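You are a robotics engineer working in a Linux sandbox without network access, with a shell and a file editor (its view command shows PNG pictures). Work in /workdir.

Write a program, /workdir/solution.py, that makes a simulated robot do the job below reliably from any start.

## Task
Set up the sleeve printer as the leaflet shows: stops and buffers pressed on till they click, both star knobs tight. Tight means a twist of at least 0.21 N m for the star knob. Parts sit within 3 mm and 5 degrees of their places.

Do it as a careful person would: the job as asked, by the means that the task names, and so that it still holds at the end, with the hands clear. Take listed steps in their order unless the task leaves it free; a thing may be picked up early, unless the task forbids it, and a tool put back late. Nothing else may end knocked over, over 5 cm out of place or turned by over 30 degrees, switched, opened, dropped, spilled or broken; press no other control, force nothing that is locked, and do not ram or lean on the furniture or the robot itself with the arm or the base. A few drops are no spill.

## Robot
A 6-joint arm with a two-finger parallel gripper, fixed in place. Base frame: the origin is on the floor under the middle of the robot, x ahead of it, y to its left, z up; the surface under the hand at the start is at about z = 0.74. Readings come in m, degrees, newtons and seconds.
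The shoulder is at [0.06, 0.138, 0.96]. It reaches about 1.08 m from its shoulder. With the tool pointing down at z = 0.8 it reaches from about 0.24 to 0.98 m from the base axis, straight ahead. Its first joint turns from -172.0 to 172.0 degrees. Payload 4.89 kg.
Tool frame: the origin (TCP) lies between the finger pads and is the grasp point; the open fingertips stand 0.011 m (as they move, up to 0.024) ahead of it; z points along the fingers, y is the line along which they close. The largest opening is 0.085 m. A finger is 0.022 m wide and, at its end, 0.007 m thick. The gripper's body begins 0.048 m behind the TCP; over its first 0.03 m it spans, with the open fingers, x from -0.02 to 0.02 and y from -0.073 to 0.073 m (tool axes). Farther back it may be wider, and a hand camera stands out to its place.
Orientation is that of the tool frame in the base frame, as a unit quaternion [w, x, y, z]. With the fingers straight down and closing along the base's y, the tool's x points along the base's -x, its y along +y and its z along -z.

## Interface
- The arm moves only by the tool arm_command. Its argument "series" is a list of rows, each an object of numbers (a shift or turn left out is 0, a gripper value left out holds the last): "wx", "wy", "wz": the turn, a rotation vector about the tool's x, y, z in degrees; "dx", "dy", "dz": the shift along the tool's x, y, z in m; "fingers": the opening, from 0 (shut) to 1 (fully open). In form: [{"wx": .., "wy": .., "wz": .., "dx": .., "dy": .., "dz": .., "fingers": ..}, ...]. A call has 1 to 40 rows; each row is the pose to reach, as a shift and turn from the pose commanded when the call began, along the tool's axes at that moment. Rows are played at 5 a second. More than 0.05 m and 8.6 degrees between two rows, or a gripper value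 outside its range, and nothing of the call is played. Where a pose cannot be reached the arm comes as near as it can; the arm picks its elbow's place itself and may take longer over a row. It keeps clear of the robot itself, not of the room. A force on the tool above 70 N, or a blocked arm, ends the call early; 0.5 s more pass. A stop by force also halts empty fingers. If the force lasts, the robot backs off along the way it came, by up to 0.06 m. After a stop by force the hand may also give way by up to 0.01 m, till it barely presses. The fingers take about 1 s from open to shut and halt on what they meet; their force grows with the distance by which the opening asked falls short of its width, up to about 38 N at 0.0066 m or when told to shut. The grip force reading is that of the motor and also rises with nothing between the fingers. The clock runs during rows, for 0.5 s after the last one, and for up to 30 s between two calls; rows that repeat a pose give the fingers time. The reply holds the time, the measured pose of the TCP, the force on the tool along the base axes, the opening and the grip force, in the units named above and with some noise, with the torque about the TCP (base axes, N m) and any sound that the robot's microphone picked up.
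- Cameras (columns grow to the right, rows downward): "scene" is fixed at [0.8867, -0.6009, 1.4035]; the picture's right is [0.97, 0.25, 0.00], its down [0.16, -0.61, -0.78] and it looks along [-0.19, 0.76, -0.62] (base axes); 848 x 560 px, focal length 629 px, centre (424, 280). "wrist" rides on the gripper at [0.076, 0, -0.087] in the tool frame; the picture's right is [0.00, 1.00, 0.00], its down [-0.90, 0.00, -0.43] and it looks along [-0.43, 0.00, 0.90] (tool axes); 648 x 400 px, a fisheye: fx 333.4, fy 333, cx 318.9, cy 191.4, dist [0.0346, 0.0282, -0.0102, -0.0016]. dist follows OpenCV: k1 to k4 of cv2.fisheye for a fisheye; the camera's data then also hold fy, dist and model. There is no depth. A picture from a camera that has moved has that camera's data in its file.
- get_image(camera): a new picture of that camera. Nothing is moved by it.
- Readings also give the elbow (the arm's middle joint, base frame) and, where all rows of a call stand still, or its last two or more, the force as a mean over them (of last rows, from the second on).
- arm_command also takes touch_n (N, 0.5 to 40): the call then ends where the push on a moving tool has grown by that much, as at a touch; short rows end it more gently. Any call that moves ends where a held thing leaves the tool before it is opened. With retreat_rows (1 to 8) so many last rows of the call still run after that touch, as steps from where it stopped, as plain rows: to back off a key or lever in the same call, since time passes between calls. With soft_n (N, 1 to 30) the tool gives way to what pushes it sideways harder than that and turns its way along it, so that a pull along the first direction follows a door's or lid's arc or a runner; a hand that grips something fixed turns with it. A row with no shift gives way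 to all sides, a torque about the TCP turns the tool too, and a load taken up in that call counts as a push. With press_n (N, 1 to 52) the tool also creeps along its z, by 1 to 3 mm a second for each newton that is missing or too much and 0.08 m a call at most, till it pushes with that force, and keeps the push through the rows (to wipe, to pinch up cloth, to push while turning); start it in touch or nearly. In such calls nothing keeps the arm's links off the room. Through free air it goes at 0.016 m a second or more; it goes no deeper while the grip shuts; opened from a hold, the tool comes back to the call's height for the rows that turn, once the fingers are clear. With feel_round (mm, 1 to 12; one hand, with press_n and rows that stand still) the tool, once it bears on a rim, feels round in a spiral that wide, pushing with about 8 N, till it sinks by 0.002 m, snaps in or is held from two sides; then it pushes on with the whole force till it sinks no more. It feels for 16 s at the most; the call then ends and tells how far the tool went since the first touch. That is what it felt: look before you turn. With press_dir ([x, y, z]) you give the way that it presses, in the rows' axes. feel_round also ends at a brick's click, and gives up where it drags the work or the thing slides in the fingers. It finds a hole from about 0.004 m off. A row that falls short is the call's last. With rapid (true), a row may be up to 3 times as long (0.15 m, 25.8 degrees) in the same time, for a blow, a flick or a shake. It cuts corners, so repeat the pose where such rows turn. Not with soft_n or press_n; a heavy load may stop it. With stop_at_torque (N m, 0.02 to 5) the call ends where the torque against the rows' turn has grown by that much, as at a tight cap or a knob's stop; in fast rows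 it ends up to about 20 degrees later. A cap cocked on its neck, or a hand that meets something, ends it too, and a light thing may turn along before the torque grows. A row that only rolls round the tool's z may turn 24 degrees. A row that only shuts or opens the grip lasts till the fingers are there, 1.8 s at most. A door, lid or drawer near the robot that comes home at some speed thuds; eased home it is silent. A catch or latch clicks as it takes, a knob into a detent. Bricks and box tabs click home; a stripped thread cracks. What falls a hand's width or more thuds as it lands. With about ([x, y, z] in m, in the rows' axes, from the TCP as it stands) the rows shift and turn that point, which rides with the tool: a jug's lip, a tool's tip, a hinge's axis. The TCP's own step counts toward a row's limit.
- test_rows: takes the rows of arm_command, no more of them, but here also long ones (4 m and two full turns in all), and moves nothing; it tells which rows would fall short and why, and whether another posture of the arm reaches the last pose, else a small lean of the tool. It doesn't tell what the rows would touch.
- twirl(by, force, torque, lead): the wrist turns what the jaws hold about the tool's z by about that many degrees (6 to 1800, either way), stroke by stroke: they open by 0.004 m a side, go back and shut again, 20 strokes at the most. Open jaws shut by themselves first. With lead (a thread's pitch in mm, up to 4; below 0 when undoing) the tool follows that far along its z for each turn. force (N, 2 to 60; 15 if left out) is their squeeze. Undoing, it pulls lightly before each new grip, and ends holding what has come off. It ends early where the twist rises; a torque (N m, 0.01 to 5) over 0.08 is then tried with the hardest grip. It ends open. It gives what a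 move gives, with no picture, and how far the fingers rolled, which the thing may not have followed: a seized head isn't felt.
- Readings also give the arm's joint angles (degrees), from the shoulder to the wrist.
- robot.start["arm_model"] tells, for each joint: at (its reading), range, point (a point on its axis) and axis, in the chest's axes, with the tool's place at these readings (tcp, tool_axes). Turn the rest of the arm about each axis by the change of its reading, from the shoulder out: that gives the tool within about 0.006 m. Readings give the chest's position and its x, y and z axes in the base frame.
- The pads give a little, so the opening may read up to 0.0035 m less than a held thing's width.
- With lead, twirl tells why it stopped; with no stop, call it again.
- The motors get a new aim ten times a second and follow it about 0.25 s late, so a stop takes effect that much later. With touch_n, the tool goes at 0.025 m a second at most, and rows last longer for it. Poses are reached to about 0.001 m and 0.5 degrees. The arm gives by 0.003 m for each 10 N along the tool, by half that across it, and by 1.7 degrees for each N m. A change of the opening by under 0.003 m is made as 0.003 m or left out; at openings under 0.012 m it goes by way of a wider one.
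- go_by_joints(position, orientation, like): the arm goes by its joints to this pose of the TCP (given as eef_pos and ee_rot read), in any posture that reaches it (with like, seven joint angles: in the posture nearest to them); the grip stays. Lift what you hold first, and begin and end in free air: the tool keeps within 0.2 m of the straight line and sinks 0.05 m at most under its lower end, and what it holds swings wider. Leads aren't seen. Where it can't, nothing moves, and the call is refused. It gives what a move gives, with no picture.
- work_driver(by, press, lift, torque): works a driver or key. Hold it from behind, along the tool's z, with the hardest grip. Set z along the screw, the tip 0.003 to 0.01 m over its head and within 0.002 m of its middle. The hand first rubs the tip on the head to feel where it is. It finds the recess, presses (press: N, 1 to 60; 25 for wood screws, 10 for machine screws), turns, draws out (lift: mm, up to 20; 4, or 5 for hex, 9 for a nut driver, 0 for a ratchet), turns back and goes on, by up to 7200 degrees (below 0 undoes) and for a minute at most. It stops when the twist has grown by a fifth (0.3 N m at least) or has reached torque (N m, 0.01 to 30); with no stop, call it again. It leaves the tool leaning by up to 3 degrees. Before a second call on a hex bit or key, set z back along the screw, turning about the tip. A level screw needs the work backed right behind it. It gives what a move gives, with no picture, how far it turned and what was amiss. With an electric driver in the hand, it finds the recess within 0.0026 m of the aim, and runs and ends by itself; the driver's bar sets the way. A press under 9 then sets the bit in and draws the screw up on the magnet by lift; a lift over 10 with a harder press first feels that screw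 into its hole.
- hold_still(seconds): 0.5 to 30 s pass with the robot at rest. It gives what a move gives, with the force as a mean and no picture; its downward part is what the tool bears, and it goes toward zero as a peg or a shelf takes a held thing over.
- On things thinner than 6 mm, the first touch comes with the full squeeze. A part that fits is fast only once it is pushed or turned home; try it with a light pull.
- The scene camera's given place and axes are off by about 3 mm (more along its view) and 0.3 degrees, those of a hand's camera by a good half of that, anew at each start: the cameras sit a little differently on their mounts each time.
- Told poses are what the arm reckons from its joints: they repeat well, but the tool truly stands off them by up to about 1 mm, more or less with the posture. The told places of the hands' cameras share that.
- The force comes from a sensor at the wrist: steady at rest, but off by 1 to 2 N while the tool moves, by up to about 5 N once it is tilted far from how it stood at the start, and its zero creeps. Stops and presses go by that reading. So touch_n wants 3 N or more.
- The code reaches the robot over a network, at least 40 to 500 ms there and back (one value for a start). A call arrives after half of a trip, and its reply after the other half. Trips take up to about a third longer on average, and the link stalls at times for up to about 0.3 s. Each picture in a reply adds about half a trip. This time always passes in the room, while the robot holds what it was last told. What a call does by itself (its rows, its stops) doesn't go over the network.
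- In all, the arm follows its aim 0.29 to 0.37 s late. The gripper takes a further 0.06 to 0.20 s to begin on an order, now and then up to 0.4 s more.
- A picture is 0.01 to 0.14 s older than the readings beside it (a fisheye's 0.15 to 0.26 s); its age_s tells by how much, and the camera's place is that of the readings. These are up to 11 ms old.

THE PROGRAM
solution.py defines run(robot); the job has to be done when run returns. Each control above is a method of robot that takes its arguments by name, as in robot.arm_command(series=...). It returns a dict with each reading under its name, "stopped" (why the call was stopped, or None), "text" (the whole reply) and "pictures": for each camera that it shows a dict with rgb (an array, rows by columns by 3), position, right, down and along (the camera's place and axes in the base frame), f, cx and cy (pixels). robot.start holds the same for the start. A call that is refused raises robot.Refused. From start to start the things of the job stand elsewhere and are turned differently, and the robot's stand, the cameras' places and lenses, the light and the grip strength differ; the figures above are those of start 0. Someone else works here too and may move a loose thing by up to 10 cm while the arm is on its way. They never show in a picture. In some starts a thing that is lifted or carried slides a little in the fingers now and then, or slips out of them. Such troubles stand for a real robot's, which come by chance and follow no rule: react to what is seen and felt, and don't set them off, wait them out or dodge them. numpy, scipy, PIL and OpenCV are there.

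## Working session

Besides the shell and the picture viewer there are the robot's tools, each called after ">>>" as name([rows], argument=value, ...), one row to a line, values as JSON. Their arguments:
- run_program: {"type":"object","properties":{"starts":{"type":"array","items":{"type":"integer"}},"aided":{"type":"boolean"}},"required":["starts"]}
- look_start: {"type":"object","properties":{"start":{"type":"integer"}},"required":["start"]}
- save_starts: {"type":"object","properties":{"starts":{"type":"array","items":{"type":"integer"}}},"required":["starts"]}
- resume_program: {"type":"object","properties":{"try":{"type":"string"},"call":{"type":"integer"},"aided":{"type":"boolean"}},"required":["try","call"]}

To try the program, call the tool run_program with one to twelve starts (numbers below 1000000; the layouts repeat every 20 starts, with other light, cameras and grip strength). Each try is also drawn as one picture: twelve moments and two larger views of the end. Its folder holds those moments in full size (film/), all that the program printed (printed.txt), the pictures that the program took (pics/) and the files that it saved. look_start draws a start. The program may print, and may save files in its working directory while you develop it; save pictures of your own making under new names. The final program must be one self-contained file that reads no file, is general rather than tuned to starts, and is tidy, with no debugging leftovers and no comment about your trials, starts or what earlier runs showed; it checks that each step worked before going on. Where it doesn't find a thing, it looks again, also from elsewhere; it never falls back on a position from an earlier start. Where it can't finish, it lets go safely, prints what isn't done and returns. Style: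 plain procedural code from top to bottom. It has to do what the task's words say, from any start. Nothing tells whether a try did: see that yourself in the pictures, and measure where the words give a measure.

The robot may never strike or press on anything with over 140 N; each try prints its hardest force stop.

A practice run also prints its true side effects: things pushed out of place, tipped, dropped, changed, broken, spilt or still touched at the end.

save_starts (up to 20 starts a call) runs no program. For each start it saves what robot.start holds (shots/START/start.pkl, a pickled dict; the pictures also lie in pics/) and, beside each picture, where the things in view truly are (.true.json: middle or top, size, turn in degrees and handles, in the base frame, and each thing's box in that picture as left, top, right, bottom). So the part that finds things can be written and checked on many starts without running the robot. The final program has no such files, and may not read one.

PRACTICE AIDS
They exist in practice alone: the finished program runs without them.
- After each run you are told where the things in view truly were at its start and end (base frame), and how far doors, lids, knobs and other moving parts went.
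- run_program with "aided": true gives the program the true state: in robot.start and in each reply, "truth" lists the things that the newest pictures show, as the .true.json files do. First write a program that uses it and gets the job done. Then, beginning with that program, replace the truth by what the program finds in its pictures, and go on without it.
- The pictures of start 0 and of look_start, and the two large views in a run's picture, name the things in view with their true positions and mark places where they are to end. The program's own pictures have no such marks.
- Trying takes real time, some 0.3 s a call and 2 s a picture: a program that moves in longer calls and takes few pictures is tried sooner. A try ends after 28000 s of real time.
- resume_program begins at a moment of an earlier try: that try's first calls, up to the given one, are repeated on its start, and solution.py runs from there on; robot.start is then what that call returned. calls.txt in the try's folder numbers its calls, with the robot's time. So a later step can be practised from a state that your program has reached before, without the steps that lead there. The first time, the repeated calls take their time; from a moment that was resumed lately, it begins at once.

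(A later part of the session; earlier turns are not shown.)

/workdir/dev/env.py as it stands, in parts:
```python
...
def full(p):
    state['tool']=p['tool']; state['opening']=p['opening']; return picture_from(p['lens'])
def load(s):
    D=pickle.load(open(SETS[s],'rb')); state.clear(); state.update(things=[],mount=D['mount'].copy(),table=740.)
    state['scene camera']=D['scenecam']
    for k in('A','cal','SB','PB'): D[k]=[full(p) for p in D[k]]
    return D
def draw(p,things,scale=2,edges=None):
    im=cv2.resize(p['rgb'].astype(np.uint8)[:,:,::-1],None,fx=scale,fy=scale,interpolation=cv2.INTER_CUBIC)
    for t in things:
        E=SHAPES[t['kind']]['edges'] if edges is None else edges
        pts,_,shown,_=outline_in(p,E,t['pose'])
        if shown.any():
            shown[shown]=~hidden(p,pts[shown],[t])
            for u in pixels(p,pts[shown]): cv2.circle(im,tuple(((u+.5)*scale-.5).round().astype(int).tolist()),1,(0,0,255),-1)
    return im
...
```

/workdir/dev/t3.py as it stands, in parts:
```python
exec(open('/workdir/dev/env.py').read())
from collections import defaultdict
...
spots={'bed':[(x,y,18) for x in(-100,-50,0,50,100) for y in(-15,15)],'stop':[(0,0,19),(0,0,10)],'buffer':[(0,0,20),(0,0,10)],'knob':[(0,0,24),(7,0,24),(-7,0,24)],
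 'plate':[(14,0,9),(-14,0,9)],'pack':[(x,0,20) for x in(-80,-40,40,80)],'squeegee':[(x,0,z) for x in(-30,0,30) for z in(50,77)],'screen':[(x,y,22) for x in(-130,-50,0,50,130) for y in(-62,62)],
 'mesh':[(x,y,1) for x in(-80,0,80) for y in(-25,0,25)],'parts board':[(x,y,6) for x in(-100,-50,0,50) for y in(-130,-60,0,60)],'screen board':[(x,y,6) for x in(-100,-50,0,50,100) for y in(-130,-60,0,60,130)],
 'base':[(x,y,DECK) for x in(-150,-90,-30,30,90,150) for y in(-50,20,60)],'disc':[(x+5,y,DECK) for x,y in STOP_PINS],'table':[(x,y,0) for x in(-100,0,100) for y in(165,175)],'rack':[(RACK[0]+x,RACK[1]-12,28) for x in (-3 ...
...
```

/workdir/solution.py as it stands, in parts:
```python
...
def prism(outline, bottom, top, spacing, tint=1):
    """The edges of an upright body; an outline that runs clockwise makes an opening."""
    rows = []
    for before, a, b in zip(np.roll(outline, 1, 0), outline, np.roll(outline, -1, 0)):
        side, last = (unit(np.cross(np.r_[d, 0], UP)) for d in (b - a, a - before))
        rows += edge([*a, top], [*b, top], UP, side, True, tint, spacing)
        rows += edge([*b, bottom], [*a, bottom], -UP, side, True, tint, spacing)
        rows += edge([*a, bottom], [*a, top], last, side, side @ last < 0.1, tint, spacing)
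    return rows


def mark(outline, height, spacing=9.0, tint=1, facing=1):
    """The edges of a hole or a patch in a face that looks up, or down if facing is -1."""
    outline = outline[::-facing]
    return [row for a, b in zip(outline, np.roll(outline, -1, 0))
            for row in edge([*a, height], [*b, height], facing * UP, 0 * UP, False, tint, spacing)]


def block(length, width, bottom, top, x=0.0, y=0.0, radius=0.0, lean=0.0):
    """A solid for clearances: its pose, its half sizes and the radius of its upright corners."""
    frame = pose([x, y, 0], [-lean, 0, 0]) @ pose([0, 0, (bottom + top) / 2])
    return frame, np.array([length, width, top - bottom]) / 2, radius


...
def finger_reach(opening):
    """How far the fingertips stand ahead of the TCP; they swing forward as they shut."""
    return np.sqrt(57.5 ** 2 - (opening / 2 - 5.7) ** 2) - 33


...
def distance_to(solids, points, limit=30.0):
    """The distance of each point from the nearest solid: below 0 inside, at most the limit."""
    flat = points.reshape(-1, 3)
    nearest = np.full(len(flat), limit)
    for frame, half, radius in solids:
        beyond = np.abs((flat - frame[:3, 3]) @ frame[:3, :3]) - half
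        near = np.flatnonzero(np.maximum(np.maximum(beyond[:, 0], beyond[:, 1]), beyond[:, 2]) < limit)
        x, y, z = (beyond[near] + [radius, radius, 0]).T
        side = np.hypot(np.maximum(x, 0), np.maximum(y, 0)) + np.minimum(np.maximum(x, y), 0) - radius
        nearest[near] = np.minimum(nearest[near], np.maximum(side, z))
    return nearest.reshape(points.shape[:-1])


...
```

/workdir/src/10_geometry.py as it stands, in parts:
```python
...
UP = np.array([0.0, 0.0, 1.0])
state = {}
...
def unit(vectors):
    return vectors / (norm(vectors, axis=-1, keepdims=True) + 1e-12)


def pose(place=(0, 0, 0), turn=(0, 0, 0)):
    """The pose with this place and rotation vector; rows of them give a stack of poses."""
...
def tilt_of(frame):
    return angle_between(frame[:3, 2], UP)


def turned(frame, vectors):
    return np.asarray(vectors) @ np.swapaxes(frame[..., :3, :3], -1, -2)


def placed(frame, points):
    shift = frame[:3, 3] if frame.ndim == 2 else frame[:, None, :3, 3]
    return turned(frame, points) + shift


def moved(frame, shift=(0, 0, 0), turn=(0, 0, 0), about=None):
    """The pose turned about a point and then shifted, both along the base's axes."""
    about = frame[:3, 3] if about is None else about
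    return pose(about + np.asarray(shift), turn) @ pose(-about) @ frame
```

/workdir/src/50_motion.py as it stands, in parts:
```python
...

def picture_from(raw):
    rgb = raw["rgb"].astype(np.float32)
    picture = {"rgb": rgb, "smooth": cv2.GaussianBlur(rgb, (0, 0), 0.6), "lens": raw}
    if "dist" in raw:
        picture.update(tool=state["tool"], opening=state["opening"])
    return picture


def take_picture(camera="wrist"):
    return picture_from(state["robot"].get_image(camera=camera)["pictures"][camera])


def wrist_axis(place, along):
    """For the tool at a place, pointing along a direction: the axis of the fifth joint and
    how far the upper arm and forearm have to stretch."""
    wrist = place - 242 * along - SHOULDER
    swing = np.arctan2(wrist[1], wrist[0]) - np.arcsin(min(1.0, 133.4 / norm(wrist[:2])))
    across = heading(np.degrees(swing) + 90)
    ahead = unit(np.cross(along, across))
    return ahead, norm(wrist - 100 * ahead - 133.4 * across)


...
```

```bash
cd /workdir; cat > src/20_shapes.py <<'E'
# ---------------------------------------------------------------- shapes

# The least and the greatest tone of each colour: log(red / green), log(blue / green) and
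# log(green), all against the grey of the table.
COLOURS = {
    None: [(9, 9, 9), (9, 9, 9)],
    "mint": [(-0.15, -0.1, -0.6), (-0.05, 0.1, 1)],
    "blue": [(-0.9, 0.3, -3), (-0.14, 1.3, 1)],
    "black": [(-0.1, 0, -4), (0.08, 0.3, -0.5)],
    "hole": [(-0.3, -1, -4), (0.6, 0.4, -0.4)],
    "cream": [(-0.02, -0.08, 0.25), (0.07, 0.08, 1)],
    "steel": [(-0.04, -0.1, -0.3), (0.05, 0.2, 1)],
    "white": [(-0.07, 0.07, 0.4), (0.04, 0.25, 1)],
    "paper": [(-0.05, -0.05, 0.25), (0.08, 0.2, 1)],
    "orange": [(0.28, -1, -0.7), (0.5, -0.35, 0.5)],
    "mesh": [(0.14, -3, -1), (0.8, -0.8, 0.7)],
    "pine": [(0.17, -0.8, -0.6), (0.4, -0.33, 0.6)],
    "ply": [(0.1, -0.34, -0.6), (0.2, -0.13, 0.5)],
    "brown": [(0.1, -0.35, -2), (0.3, 0, -0.4)],
}
TONES = np.array(list(COLOURS.values()), np.float32)


def rectangle(length, width, x=0.0, y=0.0):
    return np.array([[-1, -1], [1, -1], [1, 1], [-1, 1]]) * [length / 2, width / 2] + [x, y]


def circle(radius, x=0.0, y=0.0, lobes=0.0, corners=24):
    angle = np.arange(corners) * 2 * np.pi / corners
    radii = radius + lobes * np.cos(6 * angle)
    return np.column_stack([x + radii * np.cos(angle), y + radii * np.sin(angle)])


def edge(start, end, left_face, right_face, sharp, colour, spacing):
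    """Rows of: point, direction, the normals of both faces, sharpness and colour."""
    start, end = np.array(start, float), np.array(end, float)
    count = max(1, round(norm(end - start) / spacing))
    return [np.r_[start + (end - start) * (i + 0.5) / count, unit(end - start),
                  left_face, right_face, sharp, list(COLOURS).index(colour)] for i in range(count)]


def prism(outline, bottom, top, spacing, colour=None):
    """The edges of an upright body; an outline that runs clockwise makes an opening."""
    rows = []
    for before, a, b in zip(np.roll(outline, 1, 0), outline, np.roll(outline, -1, 0)):
        side, last = (unit(np.cross(np.r_[d, 0], UP)) for d in (b - a, a - before))
        rows += edge([*a, top], [*b, top], UP, side, True, colour, spacing)
        rows += edge([*b, bottom], [*a, bottom], -UP, side, True, colour, spacing)
        rows += edge([*a, bottom], [*a, top], last, side, side @ last < 0.1, colour, spacing)
    return rows


def mark(outline, height, colour=None, spacing=9.0, facing=1):
    """The edges of a hole or a patch in a face that looks up, or down if facing is -1."""
    outline = outline[::facing]
    return [row for a, b in zip(outline, np.roll(outline, -1, 0))
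            for row in edge([*a, height], [*b, height], facing * UP, 0 * UP, False, colour, spacing)]


def block(length, width, bottom, top, x=0.0, y=0.0, radius=0.0):
    """A solid for clearances: its pose, its half sizes and the radius of its upright corners."""
    return pose([x, y, (bottom + top) / 2]), np.array([length, width, top - bottom]) / 2, radius


def rod(radius, bottom, top, x=0.0, y=0.0):
    return block(2 * radius, 2 * radius, bottom, top, x, y, radius)


def shape(size, cue, edges, solids=None, rests=(0,), alike=180):
    """A kind of thing. The cue is the colour, width and height of the patch that gives it away,
    rests are the tilts at which it may lie, and it is the same after a turn by alike."""
    return {"size": np.array(size, float), "cue": cue, "edges": np.array(edges), "rests": rests,
            "solids": solids or [block(*size[:2], 0, size[2])], "alike": alike}


def plug(height, colour):
    edges = prism(circle(9), 0, height, 4, colour) + mark(circle(3, corners=8), 0, facing=-1)
    return shape((18, 18, height), (colour, 18, 11), edges, [rod(9, 0, height)], (0, 90, 45), 15)


TABLE = 740.0
DECK = 27.4
STOP_PINS = [(-141.5, 38), (-70, -0.5), (70, -0.5)]
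BUFFER_PINS = [(-125, -24.5), (125, -24.5)]
BED_PINS = [(-123, 38), (123, 38)]
STUDS = [(-90, 100.5), (90, 100.5)]
CRADLE = (-52, -94)
SLOT = (120, -94)
RACK = (-55, 120)
PIN_TOP = DECK + 10
HINGE_TOP = DECK + 19.6
STUD_TOP = DECK + 65.5
HOLDER_TOP = DECK + 22.5

DISCS = np.array([row for pins, colour in ((STOP_PINS, "blue"), (BUFFER_PINS, "hole"))
                  for pin in pins for row in mark(circle(8.4, *pin), DECK, colour)])

SHAPES = {
    "base": shape(
        (350, 280, DECK), ("pine", 280, DECK),
        prism(rectangle(350, 280), 0, DECK - 0.6, 16, "pine") + list(DISCS)
        + prism(rectangle(99.7, 31, *SLOT), DECK, HOLDER_TOP, 10, "brown")
        + mark(rectangle(91.5, 7.6, *SLOT), HOLDER_TOP),
        [block(350, 280, 0, DECK), block(99.7, 31, DECK, HOLDER_TOP, *SLOT),
         block(226, 46, DECK, HINGE_TOP, 0, 108), block(266, 18, DECK, DECK + 24, 0, 129)]
        + [block(4, 55, DECK, DECK + 7.4, CRADLE[0] + 114.5 * side, CRADLE[1]) for side in (-1, 1)]
        + [block(78, 4, DECK, DECK + 7.4, CRADLE[0] + 75 * end, CRADLE[1] + 25.5 * side)
           for end in (-1, 1) for side in (-1, 1)]
        + [rod(4, HINGE_TOP, STUD_TOP, *stud) for stud in STUDS]
        + [rod(2.5, DECK, PIN_TOP, *pin) for pin in STOP_PINS + BUFFER_PINS + BED_PINS],
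        alike=360),
    "parts board": shape(
        (245, 310, 6), ("ply", 245, 6),
        prism(rectangle(245, 310), 0, 6, 12, "ply")
        + prism(rectangle(99.7, 31, *RACK), 6, 28.5, 8, "brown"),
        [block(245, 310, 0, 6), block(99.7, 31, 6, 28.5, *RACK)], alike=360),
    "screen board": shape((255, 330, 6), ("ply", 200, 6), prism(rectangle(255, 330), 0, 6, 12, "ply")),
    "leaflet": shape(
        (420, 297, 2), ("paper", 250, 132), mark(rectangle(420, 297), 2, "paper", 12),
        [block(420, 297, -60, 2)], (63,), 360),
    "bed": shape(
        (262, 56, 18), ("mint", 70, 18),
        prism(rectangle(262, 56), 0, 18, 8, "mint")
        + [row for x in (-123, 123) for row in mark(circle(3.4, x, corners=16), 18, "hole")]),
    "stop": plug(19, "blue"),
    "buffer": plug(20, "black"),
    "screen": shape(
        (300, 150, 22), ("mesh", 120, 2),
        prism(rectangle(300, 150), 0, 22, 12, "pine") + prism(rectangle(250, 100)[::-1], 1, 22, 12)
        + mark(rectangle(250, 100), 22, "mesh", 14)
        + [row for x in (-90, 90) for row in mark(circle(4.65, x, 62.5), 22, "hole")],
        [block(300, 150, 0, 1)] + [block(300, 25, 0, 22, 0, y) for y in (-62.5, 62.5)]
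        + [block(25, 150, 0, 22, x) for x in (-137.5, 137.5)], alike=360),
    "plate": shape(
        (44, 24, 9), ("hole", 9.5, 9),
        prism(rectangle(44, 24), 0, 9, 4, "steel") + mark(circle(4.75), 9, "hole")),
    "knob": shape(
        (34, 30.6, 24), ("cream", 30, 20),
        prism(circle(15.2, lobes=1.8, corners=36), 10, 24, 7, "cream")
        + prism(circle(9), 0, 10, 5, "cream") + mark(circle(4, corners=12), 0, facing=-1),
        [rod(9, 0, 10), rod(15.2, 10, 24)], (0, 90, 65, 180), 60),
    "pack": shape(
        (222, 44, 20), ("white", 70, 20),
        prism(rectangle(222, 44), 0, 20, 8, "white") + mark(rectangle(30, 44), 20, "pine")),
    "squeegee": shape(
        (90, 17, 78), ("orange", 40, 55), prism(rectangle(88.5, 15.8), 22.5, 77.3, 6, "orange"),
        [block(90, 17, 22, 78), block(90, 6, 0, 22)], (0, 85)),
}


def finger_reach(opening):
    """How far the fingertips stand ahead of the TCP; they swing forward as they shut."""
    return np.sqrt(57.5 ** 2 - (opening / 2 - 5.7) ** 2) - 33


def hand_solids(opening):
    tip, gap = finger_reach(opening), opening / 2
    solids = [rod(42, -260, -62), block(38, 32, -120, -82, 81), block(25, 36, -125, -80, -52.5)]
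    for side in (-1, 1):
        solids += [block(width, depth, tip - root, tip - end, 0, side * (gap + depth / 2))
                   for width, depth, root, end in
                   [(22, 7.5, 38, 0), (20, 13.5, 45, 12), (30, 22, 60, 38), (36, 31, 62, 44)]]
        solids.append(block(39, 60 + gap / 6, -90, tip - 60, 0, side * (35 + gap / 12)))
    return solids


def solids_of(things):
    return [(thing["pose"] @ frame, half, radius) for thing in things
            for frame, half, radius in SHAPES[thing["kind"]]["solids"]]


def distance_to(solids, points, limit=30.0):
    """The distance of each point from the nearest solid: below 0 inside, at most the limit."""
    flat = points.reshape(-1, 3)
    nearest = np.full(len(flat), limit)
    low, high = flat.min(axis=0) - limit, flat.max(axis=0) + limit
    for frame, half, radius in solids:
        extent = np.abs(frame[:3, :3]) @ half
        if np.all(frame[:3, 3] + extent > low) and np.all(frame[:3, 3] - extent < high):
            x, y, z = np.abs(frame[:3, :3].T @ (flat - frame[:3, 3]).T) - half[:, None]
            near = np.flatnonzero((x < limit) & (y < limit) & (z < limit))
            x, y = x[near] + radius, y[near] + radius
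            side = np.hypot(np.maximum(x, 0), np.maximum(y, 0)) + np.minimum(np.maximum(x, y), 0) - radius
            nearest[near] = np.minimum(nearest[near], np.maximum(side, z[near]))
    return nearest.reshape(points.shape[:-1])


def surface_of(solids, spacing):
    """Points spread over the solids' faces and edges."""
    points = []
    for frame, half, radius in solids:
        grid = np.array(list(itertools.product(
            *(np.linspace(-h, h, int(np.ceil(2 * h / spacing)) + 1) for h in half))))
        grid = grid[np.any(np.abs(grid) > half - 1e-6, axis=1)]
        core = np.clip(grid[:, :2], radius - half[:2], half[:2] - radius)
        beyond = grid[:, :2] - core
        grid[:, :2] = core + unit(beyond) * np.abs(beyond).max(axis=1, keepdims=True)
        points.append(placed(frame, grid))
    return np.concatenate(points)


def ground_under(points, things):
    """The height of the table, or of the highest flat-lying solid, under each point."""
    heights = np.full(points.shape[:-1], state["table"])
    for frame, half, _ in solids_of(things):
        if tilt_of(frame) < 8 and min(half[:2]) > 10:
            over = np.all(np.abs((points[..., :2] - frame[:2, 3]) @ frame[:2, :2]) < half[:2], axis=-1)
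            heights[over] = np.maximum(heights[over], frame[2, 3] + half[2])
    return heights


def middle_of(thing):
    return placed(thing["pose"], UP * SHAPES[thing["kind"]]["size"][2] / 2)


def others_than(thing):
    return [other for other in state["things"] if other is not thing]


E
cat > src/30_vision.py <<'E'
# ---------------------------------------------------------------- pictures

def camera_of(picture):
    """The pose of the camera that took the picture: right, down and along."""
    return picture["tool"] @ state["mount"]


def pixels(picture, points):
    lens = picture["lens"]
    x, y, z = np.moveaxis(placed(inv(camera_of(picture)), points).astype(np.float32), -1, 0)
    radius = np.sqrt(x * x + y * y) + 1e-6
    angle = np.minimum(np.arctan2(radius, z), 1.4)
    bend = np.zeros_like(angle)
    for k in lens["dist"][::-1]:
        bend = (bend + float(k)) * angle * angle
    scale = angle * (1 + bend) / radius
    return np.stack([x * scale * lens["f"] + lens["cx"], y * scale * lens["fy"] + lens["cy"]], -1)


def in_frame(picture, spots, margin=4):
    height, width = picture["smooth"].shape[:2]
    column, row = spots[..., 0], spots[..., 1]
    return (column > margin) & (column < width - margin) & (row > margin) & (row < height - margin)


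def sampled(image, spots):
    return cv2.remap(image, spots.astype(np.float32), None, cv2.INTER_LINEAR, borderMode=cv2.BORDER_REPLICATE)


def tones_of(picture):
    red, green, blue = np.moveaxis(np.log(picture["smooth"] / state["grey"] + 0.04), -1, 0)
    return np.dstack([red - green, blue - green, green]).astype(np.float32)


def grey_in(pictures):
    """The colour of the table, which most of the pictures show."""
    colours = np.concatenate([picture["smooth"][:230:4, ::4].reshape(-1, 3) for picture in pictures])
    least, most = colours.min(axis=1), colours.max(axis=1)
    return np.median(colours[(least > 0.7 * most) & (most > 80) & (most < 190)], axis=0)


def likeness(tones, limits):
    """From 0 to 1: how well the tones lie within the limits of a colour."""
    inside = np.minimum(tones - limits[..., 0, :], limits[..., 1, :] - tones) / np.float32([0.04, 0.06, 0.2])
    return np.clip(1 + np.minimum(np.minimum(inside[..., 0], inside[..., 1]), inside[..., 2]), 0, 1)


def past_the_hand(picture):
    """A mask of the pixels in which the fingers are not seen."""
    mask = np.ones(picture["smooth"].shape[:2], np.float32)
    for solid in hand_solids(picture["opening"])[3:]:
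        corners = pixels(picture, placed(picture["tool"], surface_of([solid], 100)))
        cv2.fillConvexPoly(mask, cv2.convexHull(corners.round().astype(np.int32)), 0)
    return cv2.erode(mask, np.ones((7, 7)), borderValue=0)


def hidden(picture, points, things):
    """Which points the hand or one of the things hides in the picture."""
    solids = solids_of(things) + [(picture["tool"] @ frame, half + 0.8, radius)
                                  for frame, half, radius in hand_solids(picture["opening"])[3:]]
    toward = camera_of(picture)[:3, 3] - points
    length = norm(toward, axis=-1, keepdims=True)
    steps = np.concatenate([np.minimum(np.geomspace(3, 200, 45), length - 30),
                            np.maximum(length - np.arange(40, 130, 3.0), 3)], axis=-1)
    rays = points[:, None] + unit(toward)[:, None] * steps[..., None]
    return (distance_to(solids, rays, limit=0.0) < -0.4).any(axis=1)


def outline_in(picture, edges, frames):
    """For edges at these poses: the points, a step of one pixel outward, which of them show
    in the picture, and which belong to an outline, with the colour on the inner side only."""
    points = placed(frames, edges[:, :3])
    sight = points - camera_of(picture)[:3, 3]
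    length = np.sqrt(np.einsum("...i,...i", sight, sight))
    left, right = (np.einsum("...i,...i", turned(frames, edges[:, i:i + 3]), sight) < -0.02 * length
                   for i in (6, 9))
    step = unit(np.cross(sight, turned(frames, edges[:, 3:6])))
    step *= (np.where(left, length, -length) / picture["lens"]["f"])[..., None]
    shown = (left ^ right) | (left & right & (edges[:, 12] > 0))
    return points, step, shown & in_frame(picture, pixels(picture, points)), left ^ right


def find_edges(picture, edges, frame, things, reach):
    """Looks for each edge point within so many pixels. Gives the points found, the normals of
    the planes through the camera that they lie in, and how many points were in sight."""
    points, step, shown, _ = outline_in(picture, edges, frame)
    if shown.any():
        shown[shown] = ~hidden(picture, points[shown], things)
    if not shown.any():
        return np.zeros((0, 3)), np.zeros((0, 3)), 0
    edges, points, step = edges[shown], points[shown], step[shown]
    offsets = np.arange(-reach - 0.75, reach + 0.76, 0.25)
    profile = sampled(picture["smooth"], pixels(picture, points[:, None] + step[:, None] * offsets[:, None]))
    slope = norm(profile[:, 4:] - profile[:, :-4], axis=-1)
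    offsets = offsets[2:-2]
    peaks = (slope[:, 1:-1] >= slope[:, :-2]) & (slope[:, 1:-1] > slope[:, 2:])
    best = (peaks * slope[:, 1:-1] * (1 - 0.5 * (offsets[1:-1] / reach) ** 2)).argmax(axis=1) + 1
    rows = np.arange(len(best))
    before, peak, after = (slope[rows, best + i] for i in (-1, 0, 1))
    found = peaks[rows, best - 1] & (peak > 3.5)
    shift = offsets[best] + 0.125 * (before - after) / np.minimum(before - 2 * peak + after, -1e-6)
    camera = camera_of(picture)
    sight = points + step * shift[:, None] - camera[:3, 3]
    normals = unit(np.cross(sight, turned(frame, edges[:, 3:6]))) @ camera[:3, :3]
    return edges[found, :3], normals[found], len(edges)


def misfit(picture, points, normals, frame):
    """How many pixels the thing's points at this pose lie off the edges that were found."""
    seen = placed(inv(camera_of(picture)) @ frame, points)
    return (unit(seen) * normals).sum(-1) * picture["lens"]["f"]


def fit(thing, pictures, freedom, reaches=(3, 2, 1.5), edges=None, axes=np.eye(3), others=None):
    """Fits a thing to the edges in the pictures. Freedom tells how far it may well be off: three
    shifts and three turns along the axes. Gives it with the share of its edges that fit."""
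    edges = SHAPES[thing["kind"]]["edges"] if edges is None else edges
    others = others_than(thing) if others is None else others
    middle = middle_of(thing)

    def varied(change):
        return moved(thing["pose"], *((change * freedom).reshape(2, 3) @ axes.T), middle)

    def errors(change):
        frame = varied(change)
        return np.concatenate([misfit(picture, points, normals, frame)
                               for picture, (points, normals, _) in zip(pictures, found)] + [change * 0.3])

    change = np.zeros(6)
    for reach in reaches:
        now = {**thing, "pose": varied(change)}
        found = [find_edges(picture, edges, now["pose"], others + [now], reach) for picture in pictures]
        change = least_squares(errors, change, loss="cauchy", f_scale=reach / 3, xtol=1e-3, ftol=1e-3).x
    count = sum(count for _, _, count in found)
    share = (np.abs(errors(change)[:-6]) < 0.8).sum() / max(count, 12)
    return {**thing, "pose": varied(change), "share": share, "count": count}


E
cat > src/40_search.py <<'E'
# ---------------------------------------------------------------- finding things

def cue_spots(kind, pictures):
    """Places on the table, the likeliest first, at which the pictures agree on a kind's cue."""
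    colour, width, height = SHAPES[kind]["cue"]
    spacing = float(np.clip(width / 5, 2.5, 8))
    grid = np.moveaxis(np.mgrid[-150:1250:spacing, -600:1000:spacing, :1][..., 0], 0, -1)
    below = [thing for thing in state["things"] if thing["kind"] in ("base", "bed", "screen", *BOARDS)]
    grid[..., 2] = ground_under(grid, below if kind not in FURNITURE else []) + height
    votes, views = np.zeros((2, *grid.shape[:2]), np.float32)
    for picture in pictures:
        spots = pixels(picture, grid)
        weight = sampled(past_the_hand(picture), spots) * (norm(grid - camera_of(picture)[:3, 3], axis=-1) < 650)
        votes += weight * sampled(likeness(tones_of(picture), np.float32(COLOURS[colour])), spots)
        views += weight
    agreed = votes / (views + 0.5)
    near, wide = (cv2.GaussianBlur(agreed, (0, 0), width / spacing * share) for share in (0.3, 0.9))
    strength = near - wide
    size = 2 * int(width / spacing / 2) + 1
    peaks = (strength == cv2.dilate(strength, np.ones((size, size)))) & (strength > 0.07)
    spots = grid[peaks][np.argsort(-strength[peaks])]
    taken = [thing for thing in state["things"]
             if thing["kind"] == kind or thing["kind"] == "leaflet" or (kind in FURNITURE) == (thing["kind"] in FURNITURE)
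             and not any(thing is other for other in below if kind not in FURNITURE)]
    return [spot for spot in spots if distance_to(solids_of(taken), spot[None])[0] > 2]


def best_views(pictures, spot, count=4):
    """The nearest pictures in which nothing hides the spot."""
    tall = [thing for thing in state["things"] if thing["kind"] in ("leaflet", "squeegee")]
    clear = [picture for picture in pictures if in_frame(picture, pixels(picture, spot[None]), 12)[0]
             and not hidden(picture, spot[None], tall)[0]]
    return sorted(clear, key=lambda picture: norm(camera_of(picture)[:3, 3] - spot))[:count]


def evidence(edges, frames, views, reach):
    """For each pose: how many of the edges show a contrast, and the right colour, within so
    many pixels, less those that don't; and the share of its outline that has the colour."""
    limits = TONES[edges[:, 13].astype(int)]
    score, coloured, outlined = np.zeros((3, len(frames)))
    for picture, tones, free in views:
        points, step, shown, outline = outline_in(picture, edges, frames)
        inner, outer = (pixels(picture, points + step * reach * side) for side in (-1, 1))
        weight = shown * sampled(free, inner)
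        inner, outer = sampled(tones, inner), sampled(tones, outer)
        contrast = np.minimum(np.abs(inner - outer) @ np.float32([3, 3, 3.5]), 1)
        outline = outline & (edges[:, 13] > 0)
        inner, outer = likeness(inner, limits) * outline, likeness(outer, limits) * outline
        score += (weight * (contrast - 0.55 + 0.8 * (inner - outer))).sum(axis=1)
        coloured += (weight * inner).sum(axis=1)
        outlined += (weight * outline).sum(axis=1)
    return score, coloured / np.maximum(outlined, 1)


def home_in(kind, spot, pictures, rest):
    """The pose near a spot that best suits the pictures: the best of many guesses are varied,
    less and less widely."""
    model, chance = SHAPES[kind], np.random.default_rng(1)
    views = [(picture, tones_of(picture), past_the_hand(picture)) for picture in pictures]
    length, width, height = model["size"]
    spread = max(length / 9, 3.0) if kind != "plate" else 1.5
    sway = 0.0 if kind in FURNITURE else 1.0
    count = 1200 if length > 100 else 300
    middle = spot + UP * (height / 2 - model["cue"][2]) * (rest == 0)
    frames = pose(middle, UP * chance.uniform(0, 360, (count, 1))) @ pose(turn=(rest, 0, 0))
    frames = frames @ pose(turn=UP * chance.uniform(0, 360, (count, 1)) * (model["alike"] < 180))
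    stages = int(np.log(spread / 0.4) / np.log(1.6)) + 2
    for stage, size in enumerate(np.geomspace(spread, 0.4, stages)):
        frames = frames[np.arange(count) % len(frames)]
        noise = chance.normal(size=(count, 6)) * size * (np.arange(count) >= 20)[:, None]
        lift, tip = min(1, 3 / size), min(1, 3 / size) * (size < 8) * sway
        frames[:, :3, :3] = pose(turn=noise[:, 3:] * [tip, tip, 1] * 115 / length)[:, :3, :3] @ frames[:, :3, :3]
        frames[:, :3, 3] += noise[:, :3] * [1, 1, lift * (sway or 0.2)]
        edges = model["edges"][chance.permutation(len(model["edges"]))[:90 if size > 1.5 else 160]]
        score, _ = evidence(edges, frames @ pose(-UP * height / 2), views, max(1.3, size))
        frames, count = frames[np.argsort(-score)[:20]], 250
    return frames[0] @ pose(-UP * height / 2)


def judged(thing, pictures):
    """The thing fitted to the pictures, with the evidence for it."""
    freedom = (3, 3, 1, 0, 0, 2) if thing["kind"] in FURNITURE else (3, 3, 3, 6, 6, 6)
    thing = fit(thing, pictures, freedom)
    views = [(picture, tones_of(picture), past_the_hand(picture)) for picture in pictures]
    score, colour = evidence(SHAPES[thing["kind"]]["edges"], thing["pose"][None], views, 1.8)
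    return {**thing, "score": score[0], "colour": colour[0]}


def gap_below(thing):
    """How far the thing is from the table or the nearest other thing; below 0 if it cuts in."""
    points = placed(thing["pose"], surface_of(SHAPES[thing["kind"]]["solids"], 6))
    return min(distance_to(solids_of(others_than(thing)), points).min(), points[:, 2].min() - state["table"])


def identify(kind, spot, pictures):
    """The thing of this kind that lies at the spot, or None."""
    pictures = best_views(pictures, spot)
    if len(pictures) < 2:
        return None
    model = SHAPES[kind]
    guesses = [judged({"kind": kind, "pose": home_in(kind, spot, pictures, rest)}, pictures)
               for rest in model["rests"]]
    best = max(guesses, key=lambda guess: guess["score"])
    if model["alike"] == 360 or kind in BOARDS:
        guesses += [judged({**best, "pose": best["pose"] @ pose(turn=UP * 180)}, pictures)]
    return max(guesses, key=lambda guess: guess["score"])


BOARDS = ("parts board", "screen board")
FURNITURE = ("base", "leaflet", *BOARDS)


E
python3 - <<'E'
import re
s=open('/workdir/src/50_motion.py').read()
a=s.index('def picture_from'); b=s.index('def wrist_axis')
s=s[:a]+'''def picture_from(raw):
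    return {"smooth": cv2.GaussianBlur(raw["rgb"].astype(np.float32), (0, 0), 0.6), "lens": raw,
            "tool": state["tool"], "opening": state["opening"]}


def take_picture():
    return picture_from(state["robot"].get_image(camera="wrist")["pictures"]["wrist"])


'''+s[b:]
open('/workdir/src/50_motion.py','w').write(s)
s=open('/workdir/dev/env.py').read().replace("p['rgb']","p['lens']['rgb']").replace("    return D\n","    state['grey']=grey_in(D['A'])\n    return D\n")
open('/workdir/dev/env.py','w').write(s)
s=open('/workdir/src/10_geometry.py').read().replace('return vectors / (norm(vectors, axis=-1, keepdims=True) + 1e-12)','return vectors / (np.sqrt(np.einsum("...i,...i", vectors, vectors))[..., None] + 1e-12)')
open('/workdir/src/10_geometry.py','w').write(s)
E
cat > dev/t5.py <<'E'
exec(open('/workdir/dev/env.py').read())
REF=pickle.load(open('dev/ref.pkl','rb'))
N={'base':1,'leaflet':1,'parts board':1,'screen board':1,'screen':1,'bed':1,'pack':1,'squeegee':1,'stop':3,'buffer':2,'knob':2,'plate':2}
for s in map(int,sys.argv[1:]):
    D=load(s); print('start',s)
    for k,n in N.items():
        pics=D['A'] if k=='base' else D['A']+D['cal'] if k in FURNITURE else D['A']+D['PB']+D['SB']
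        t0=time.time(); spots=cue_spots(k,pics); t1=time.time(); out=[]; got=0
        for sp in spots[:n+2]:
            t=identify(k,sp,pics)
            if t is None: out.append('none'); continue
            R=[r for r in REF[s] if r['kind']==k]; m=middle_of(t)
            r=min(R,key=lambda r:norm(middle_of(r)-m)) if R else None
            d=norm((middle_of(r)-m)[:2]) if r else 0
            dy=(np.degrees(np.arctan2(*(inv(r['pose'])@t['pose'])[[1,0],0]))+SHAPES[k]['alike']/2)%SHAPES[k]['alike']-SHAPES[k]['alike']/2 if r else 0
            good=d<8 and got<n and not any(o['kind']==k and norm(middle_of(o)-m)<10 for o in state['things'])
            out.append(f"{'+' if good else '-'}d{d:.1f} y{dy:.0f} T{tilt_of(t['pose']):.0f}/{r['tilt'] if r else 0:.0f} sh{t['share']:.2f} c{t['colour']:.2f} s{t['score']/max(t['count'],1):.2f} g{gap_below(t):.1f}")
            if good: state['things'].append(t); got+=1
        print(f"  {k:8s}{'' if got==n else 'MISSING'} {len(spots)} {t1-t0:.1f}s {time.time()-t1:.1f}s",' | '.join(out))
E
export OMP_NUM_THREADS=1 OPENBLAS_NUM_THREADS=1; python3 dev/t5.py 11 > v/o1.txt & python3 dev/t5.py 9 > v/o2.txt; wait; cat v/o1.txt v/o2.txt
```

```text
start 11
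  base     2 0.1s 0.8s +d0.3 y-0 T0/0 sh0.93 c0.73 s0.94 g-0.6 | -d422.3 y-74 T0/0 sh0.33 c0.11 s-0.04 g-5.3
  leaflet  4 0.2s 0.3s none | +d0.0 y0 T63/0 sh0.36 c0.29 s-0.14 g-24.4 | none
  parts board 3 0.2s 1.6s +d0.5 y-0 T0/0 sh0.83 c0.52 s0.60 g-1.0 | -d679.2 y90 T0/0 sh0.48 c0.08 s0.09 g-1.9 | -d640.6 y122 T0/0 sh0.26 c0.14 s-0.09 g-6.7
  screen boardMISSING 3 0.2s 1.4s -d98.3 y-0 T0/0 sh0.55 c0.30 s0.28 g-1.3 | -d40.4 y19 T0/0 sh0.32 c0.21 s-0.03 g-6.1 | -d540.1 y33 T0/0 sh0.34 c0.09 s-0.06 g1.6
  screen   2 0.2s 1.0s +d0.0 y0 T0/0 sh0.92 c0.67 s0.70 g5.3 | -d634.2 y-91 T3/0 sh0.40 c0.32 s0.08 g-10.8
  bed      4 0.2s 1.3s +d0.2 y0 T1/0 sh0.85 c0.90 s0.99 g4.6 | -d0.2 y0 T1/0 sh0.85 c0.90 s0.98 g-0.0 | -d689.2 y15 T2/0 sh0.53 c0.09 s0.18 g-12.7
  pack     18 0.2s 1.1s +d0.4 y0 T2/0 sh0.94 c0.40 s0.65 g0.2 | -d0.3 y0 T1/0 sh0.93 c0.45 s0.68 g-1.2 | -d306.3 y69 T1/0 sh0.54 c0.52 s0.28 g1.8
  squeegee 18 0.2s 0.9s -d192.0 y-39 T7/0 sh0.50 c0.27 s0.39 g5.4 | +d0.3 y-0 T0/0 sh0.93 c1.00 s0.90 g-8.8 | none
  stop     6 0.3s 3.3s +d0.6 y-4 T87/87 sh0.85 c0.99 s0.94 g-0.2 | +d0.0 y2 T1/0 sh0.97 c0.74 s0.90 g0.9 | +d0.0 y-3 T1/0 sh0.96 c0.69 s0.87 g0.9 | -d264.7 y5 T166/0 sh0.73 c0.20 s0.73 g-13.7 | -d476.7 y7 T175/0 sh0.49 c0.12 s0.48 g-6.2
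  buffer   89 0.3s 2.8s +d0.8 y-5 T86/88 sh0.87 c0.49 s0.62 g0.6 | +d0.2 y6 T0/0 sh0.94 c0.45 s0.72 g1.5 | -d727.2 y-5 T21/88 sh0.48 c0.75 s0.25 g2.2 | -d442.4 y-0 T66/88 sh0.24 c0.55 s-0.26 g-15.4
  knob     110 0.2s 3.9s +d0.6 y0 T3/0 sh0.86 c0.90 s0.96 g0.3 | +d0.4 y-4 T87/90 sh0.66 c0.77 s0.67 g-0.8 | -d221.7 y-23 T104/0 sh0.41 c0.27 s0.07 g-4.6 | -d227.2 y-1 T13/0 sh0.48 c0.35 s0.11 g-6.8
  plate    485 0.5s 0.7s +d0.9 y1 T11/0 sh0.81 c0.93 s1.02 g-2.0 | +d0.2 y-0 T3/0 sh0.92 c0.90 s1.07 g-0.6 | -d373.6 y67 T9/0 sh0.42 c0.40 s0.19 g-5.5 | -d68.8 y-57 T13/0 sh0.43 c0.52 s0.11 g-9.7
start 9
  base    MISSING 2 0.1s 0.7s -d42.4 y-64 T0/0 sh0.32 c0.17 s-0.07 g2.4 | -d390.6 y-67 T0/0 sh0.26 c0.20 s0.01 g0.5
  leaflet  4 0.2s 0.6s none | +d0.0 y0 T63/0 sh0.37 c0.63 s0.03 g-23.8 | -d0.0 y0 T63/0 sh0.13 c0.27 s-0.20 g-29.6
  parts board 2 0.2s 1.0s +d0.8 y-0 T0/0 sh0.74 c0.51 s0.57 g-1.5 | -d711.0 y140 T0/0 sh0.29 c0.11 s-0.08 g1.0
  screen boardMISSING 2 0.2s 0.5s -d136.1 y-56 T0/0 sh0.23 c0.13 s-0.18 g-10.7 | none
  screen   1 0.2s 0.6s +d0.1 y0 T0/0 sh0.95 c0.69 s0.71 g4.7
  bed      6 0.2s 0.9s +d0.2 y0 T0/0 sh0.84 c0.80 s0.94 g5.0 | -d0.2 y0 T0/0 sh0.84 c0.80 s0.94 g-0.1 | none
  pack     22 0.2s 1.0s +d0.0 y-0 T1/0 sh0.93 c0.40 s0.60 g1.2 | -d0.3 y-0 T1/0 sh0.92 c0.40 s0.58 g-0.8 | -d590.6 y13 T8/0 sh0.32 c0.41 s-0.14 g3.7
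  squeegee 18 0.2s 1.3s -d216.1 y-4 T5/0 sh0.48 c0.22 s0.31 g-8.1 | +d0.4 y-0 T0/0 sh0.87 c1.00 s0.95 g-8.9 | -d110.5 y-1 T85/0 sh0.45 c0.21 s0.05 g13.9
  stop     6 0.3s 3.6s +d0.1 y-7 T1/0 sh0.94 c0.88 s1.00 g0.7 | +d0.3 y-4 T1/0 sh0.96 c0.79 s0.93 g0.1 | +d0.2 y-5 T1/0 sh0.98 c0.75 s0.85 g0.4 | -d185.0 y5 T169/0 sh0.66 c0.12 s0.35 g6.5 | -d325.5 y1 T158/0 sh0.63 c0.14 s0.37 g7.7
  buffer   115 0.3s 2.1s +d0.3 y3 T113/66 sh0.77 c0.54 s0.64 g-1.0 | +d0.1 y-6 T1/0 sh0.88 c0.31 s0.64 g0.6 | -d806.1 y-1 T104/66 sh0.35 c0.10 s-0.11 g-8.4 | none
  knob     97 0.2s 3.8s +d0.5 y0 T3/0 sh0.92 c0.87 s0.90 g0.5 | +d0.9 y0 T4/0 sh0.88 c0.84 s0.95 g-0.0 | -d486.6 y-28 T78/0 sh0.56 c0.57 s0.24 g-1.3 | -d165.7 y29 T92/0 sh0.41 c0.55 s-0.05 g1.4
  plate   MISSING 573 0.4s 0.3s +d0.3 y0 T2/0 sh0.86 c0.88 s0.96 g-0.8 | -d126.1 y21 T16/0 sh0.50 c0.68 s0.29 g-6.4 | none | none
```

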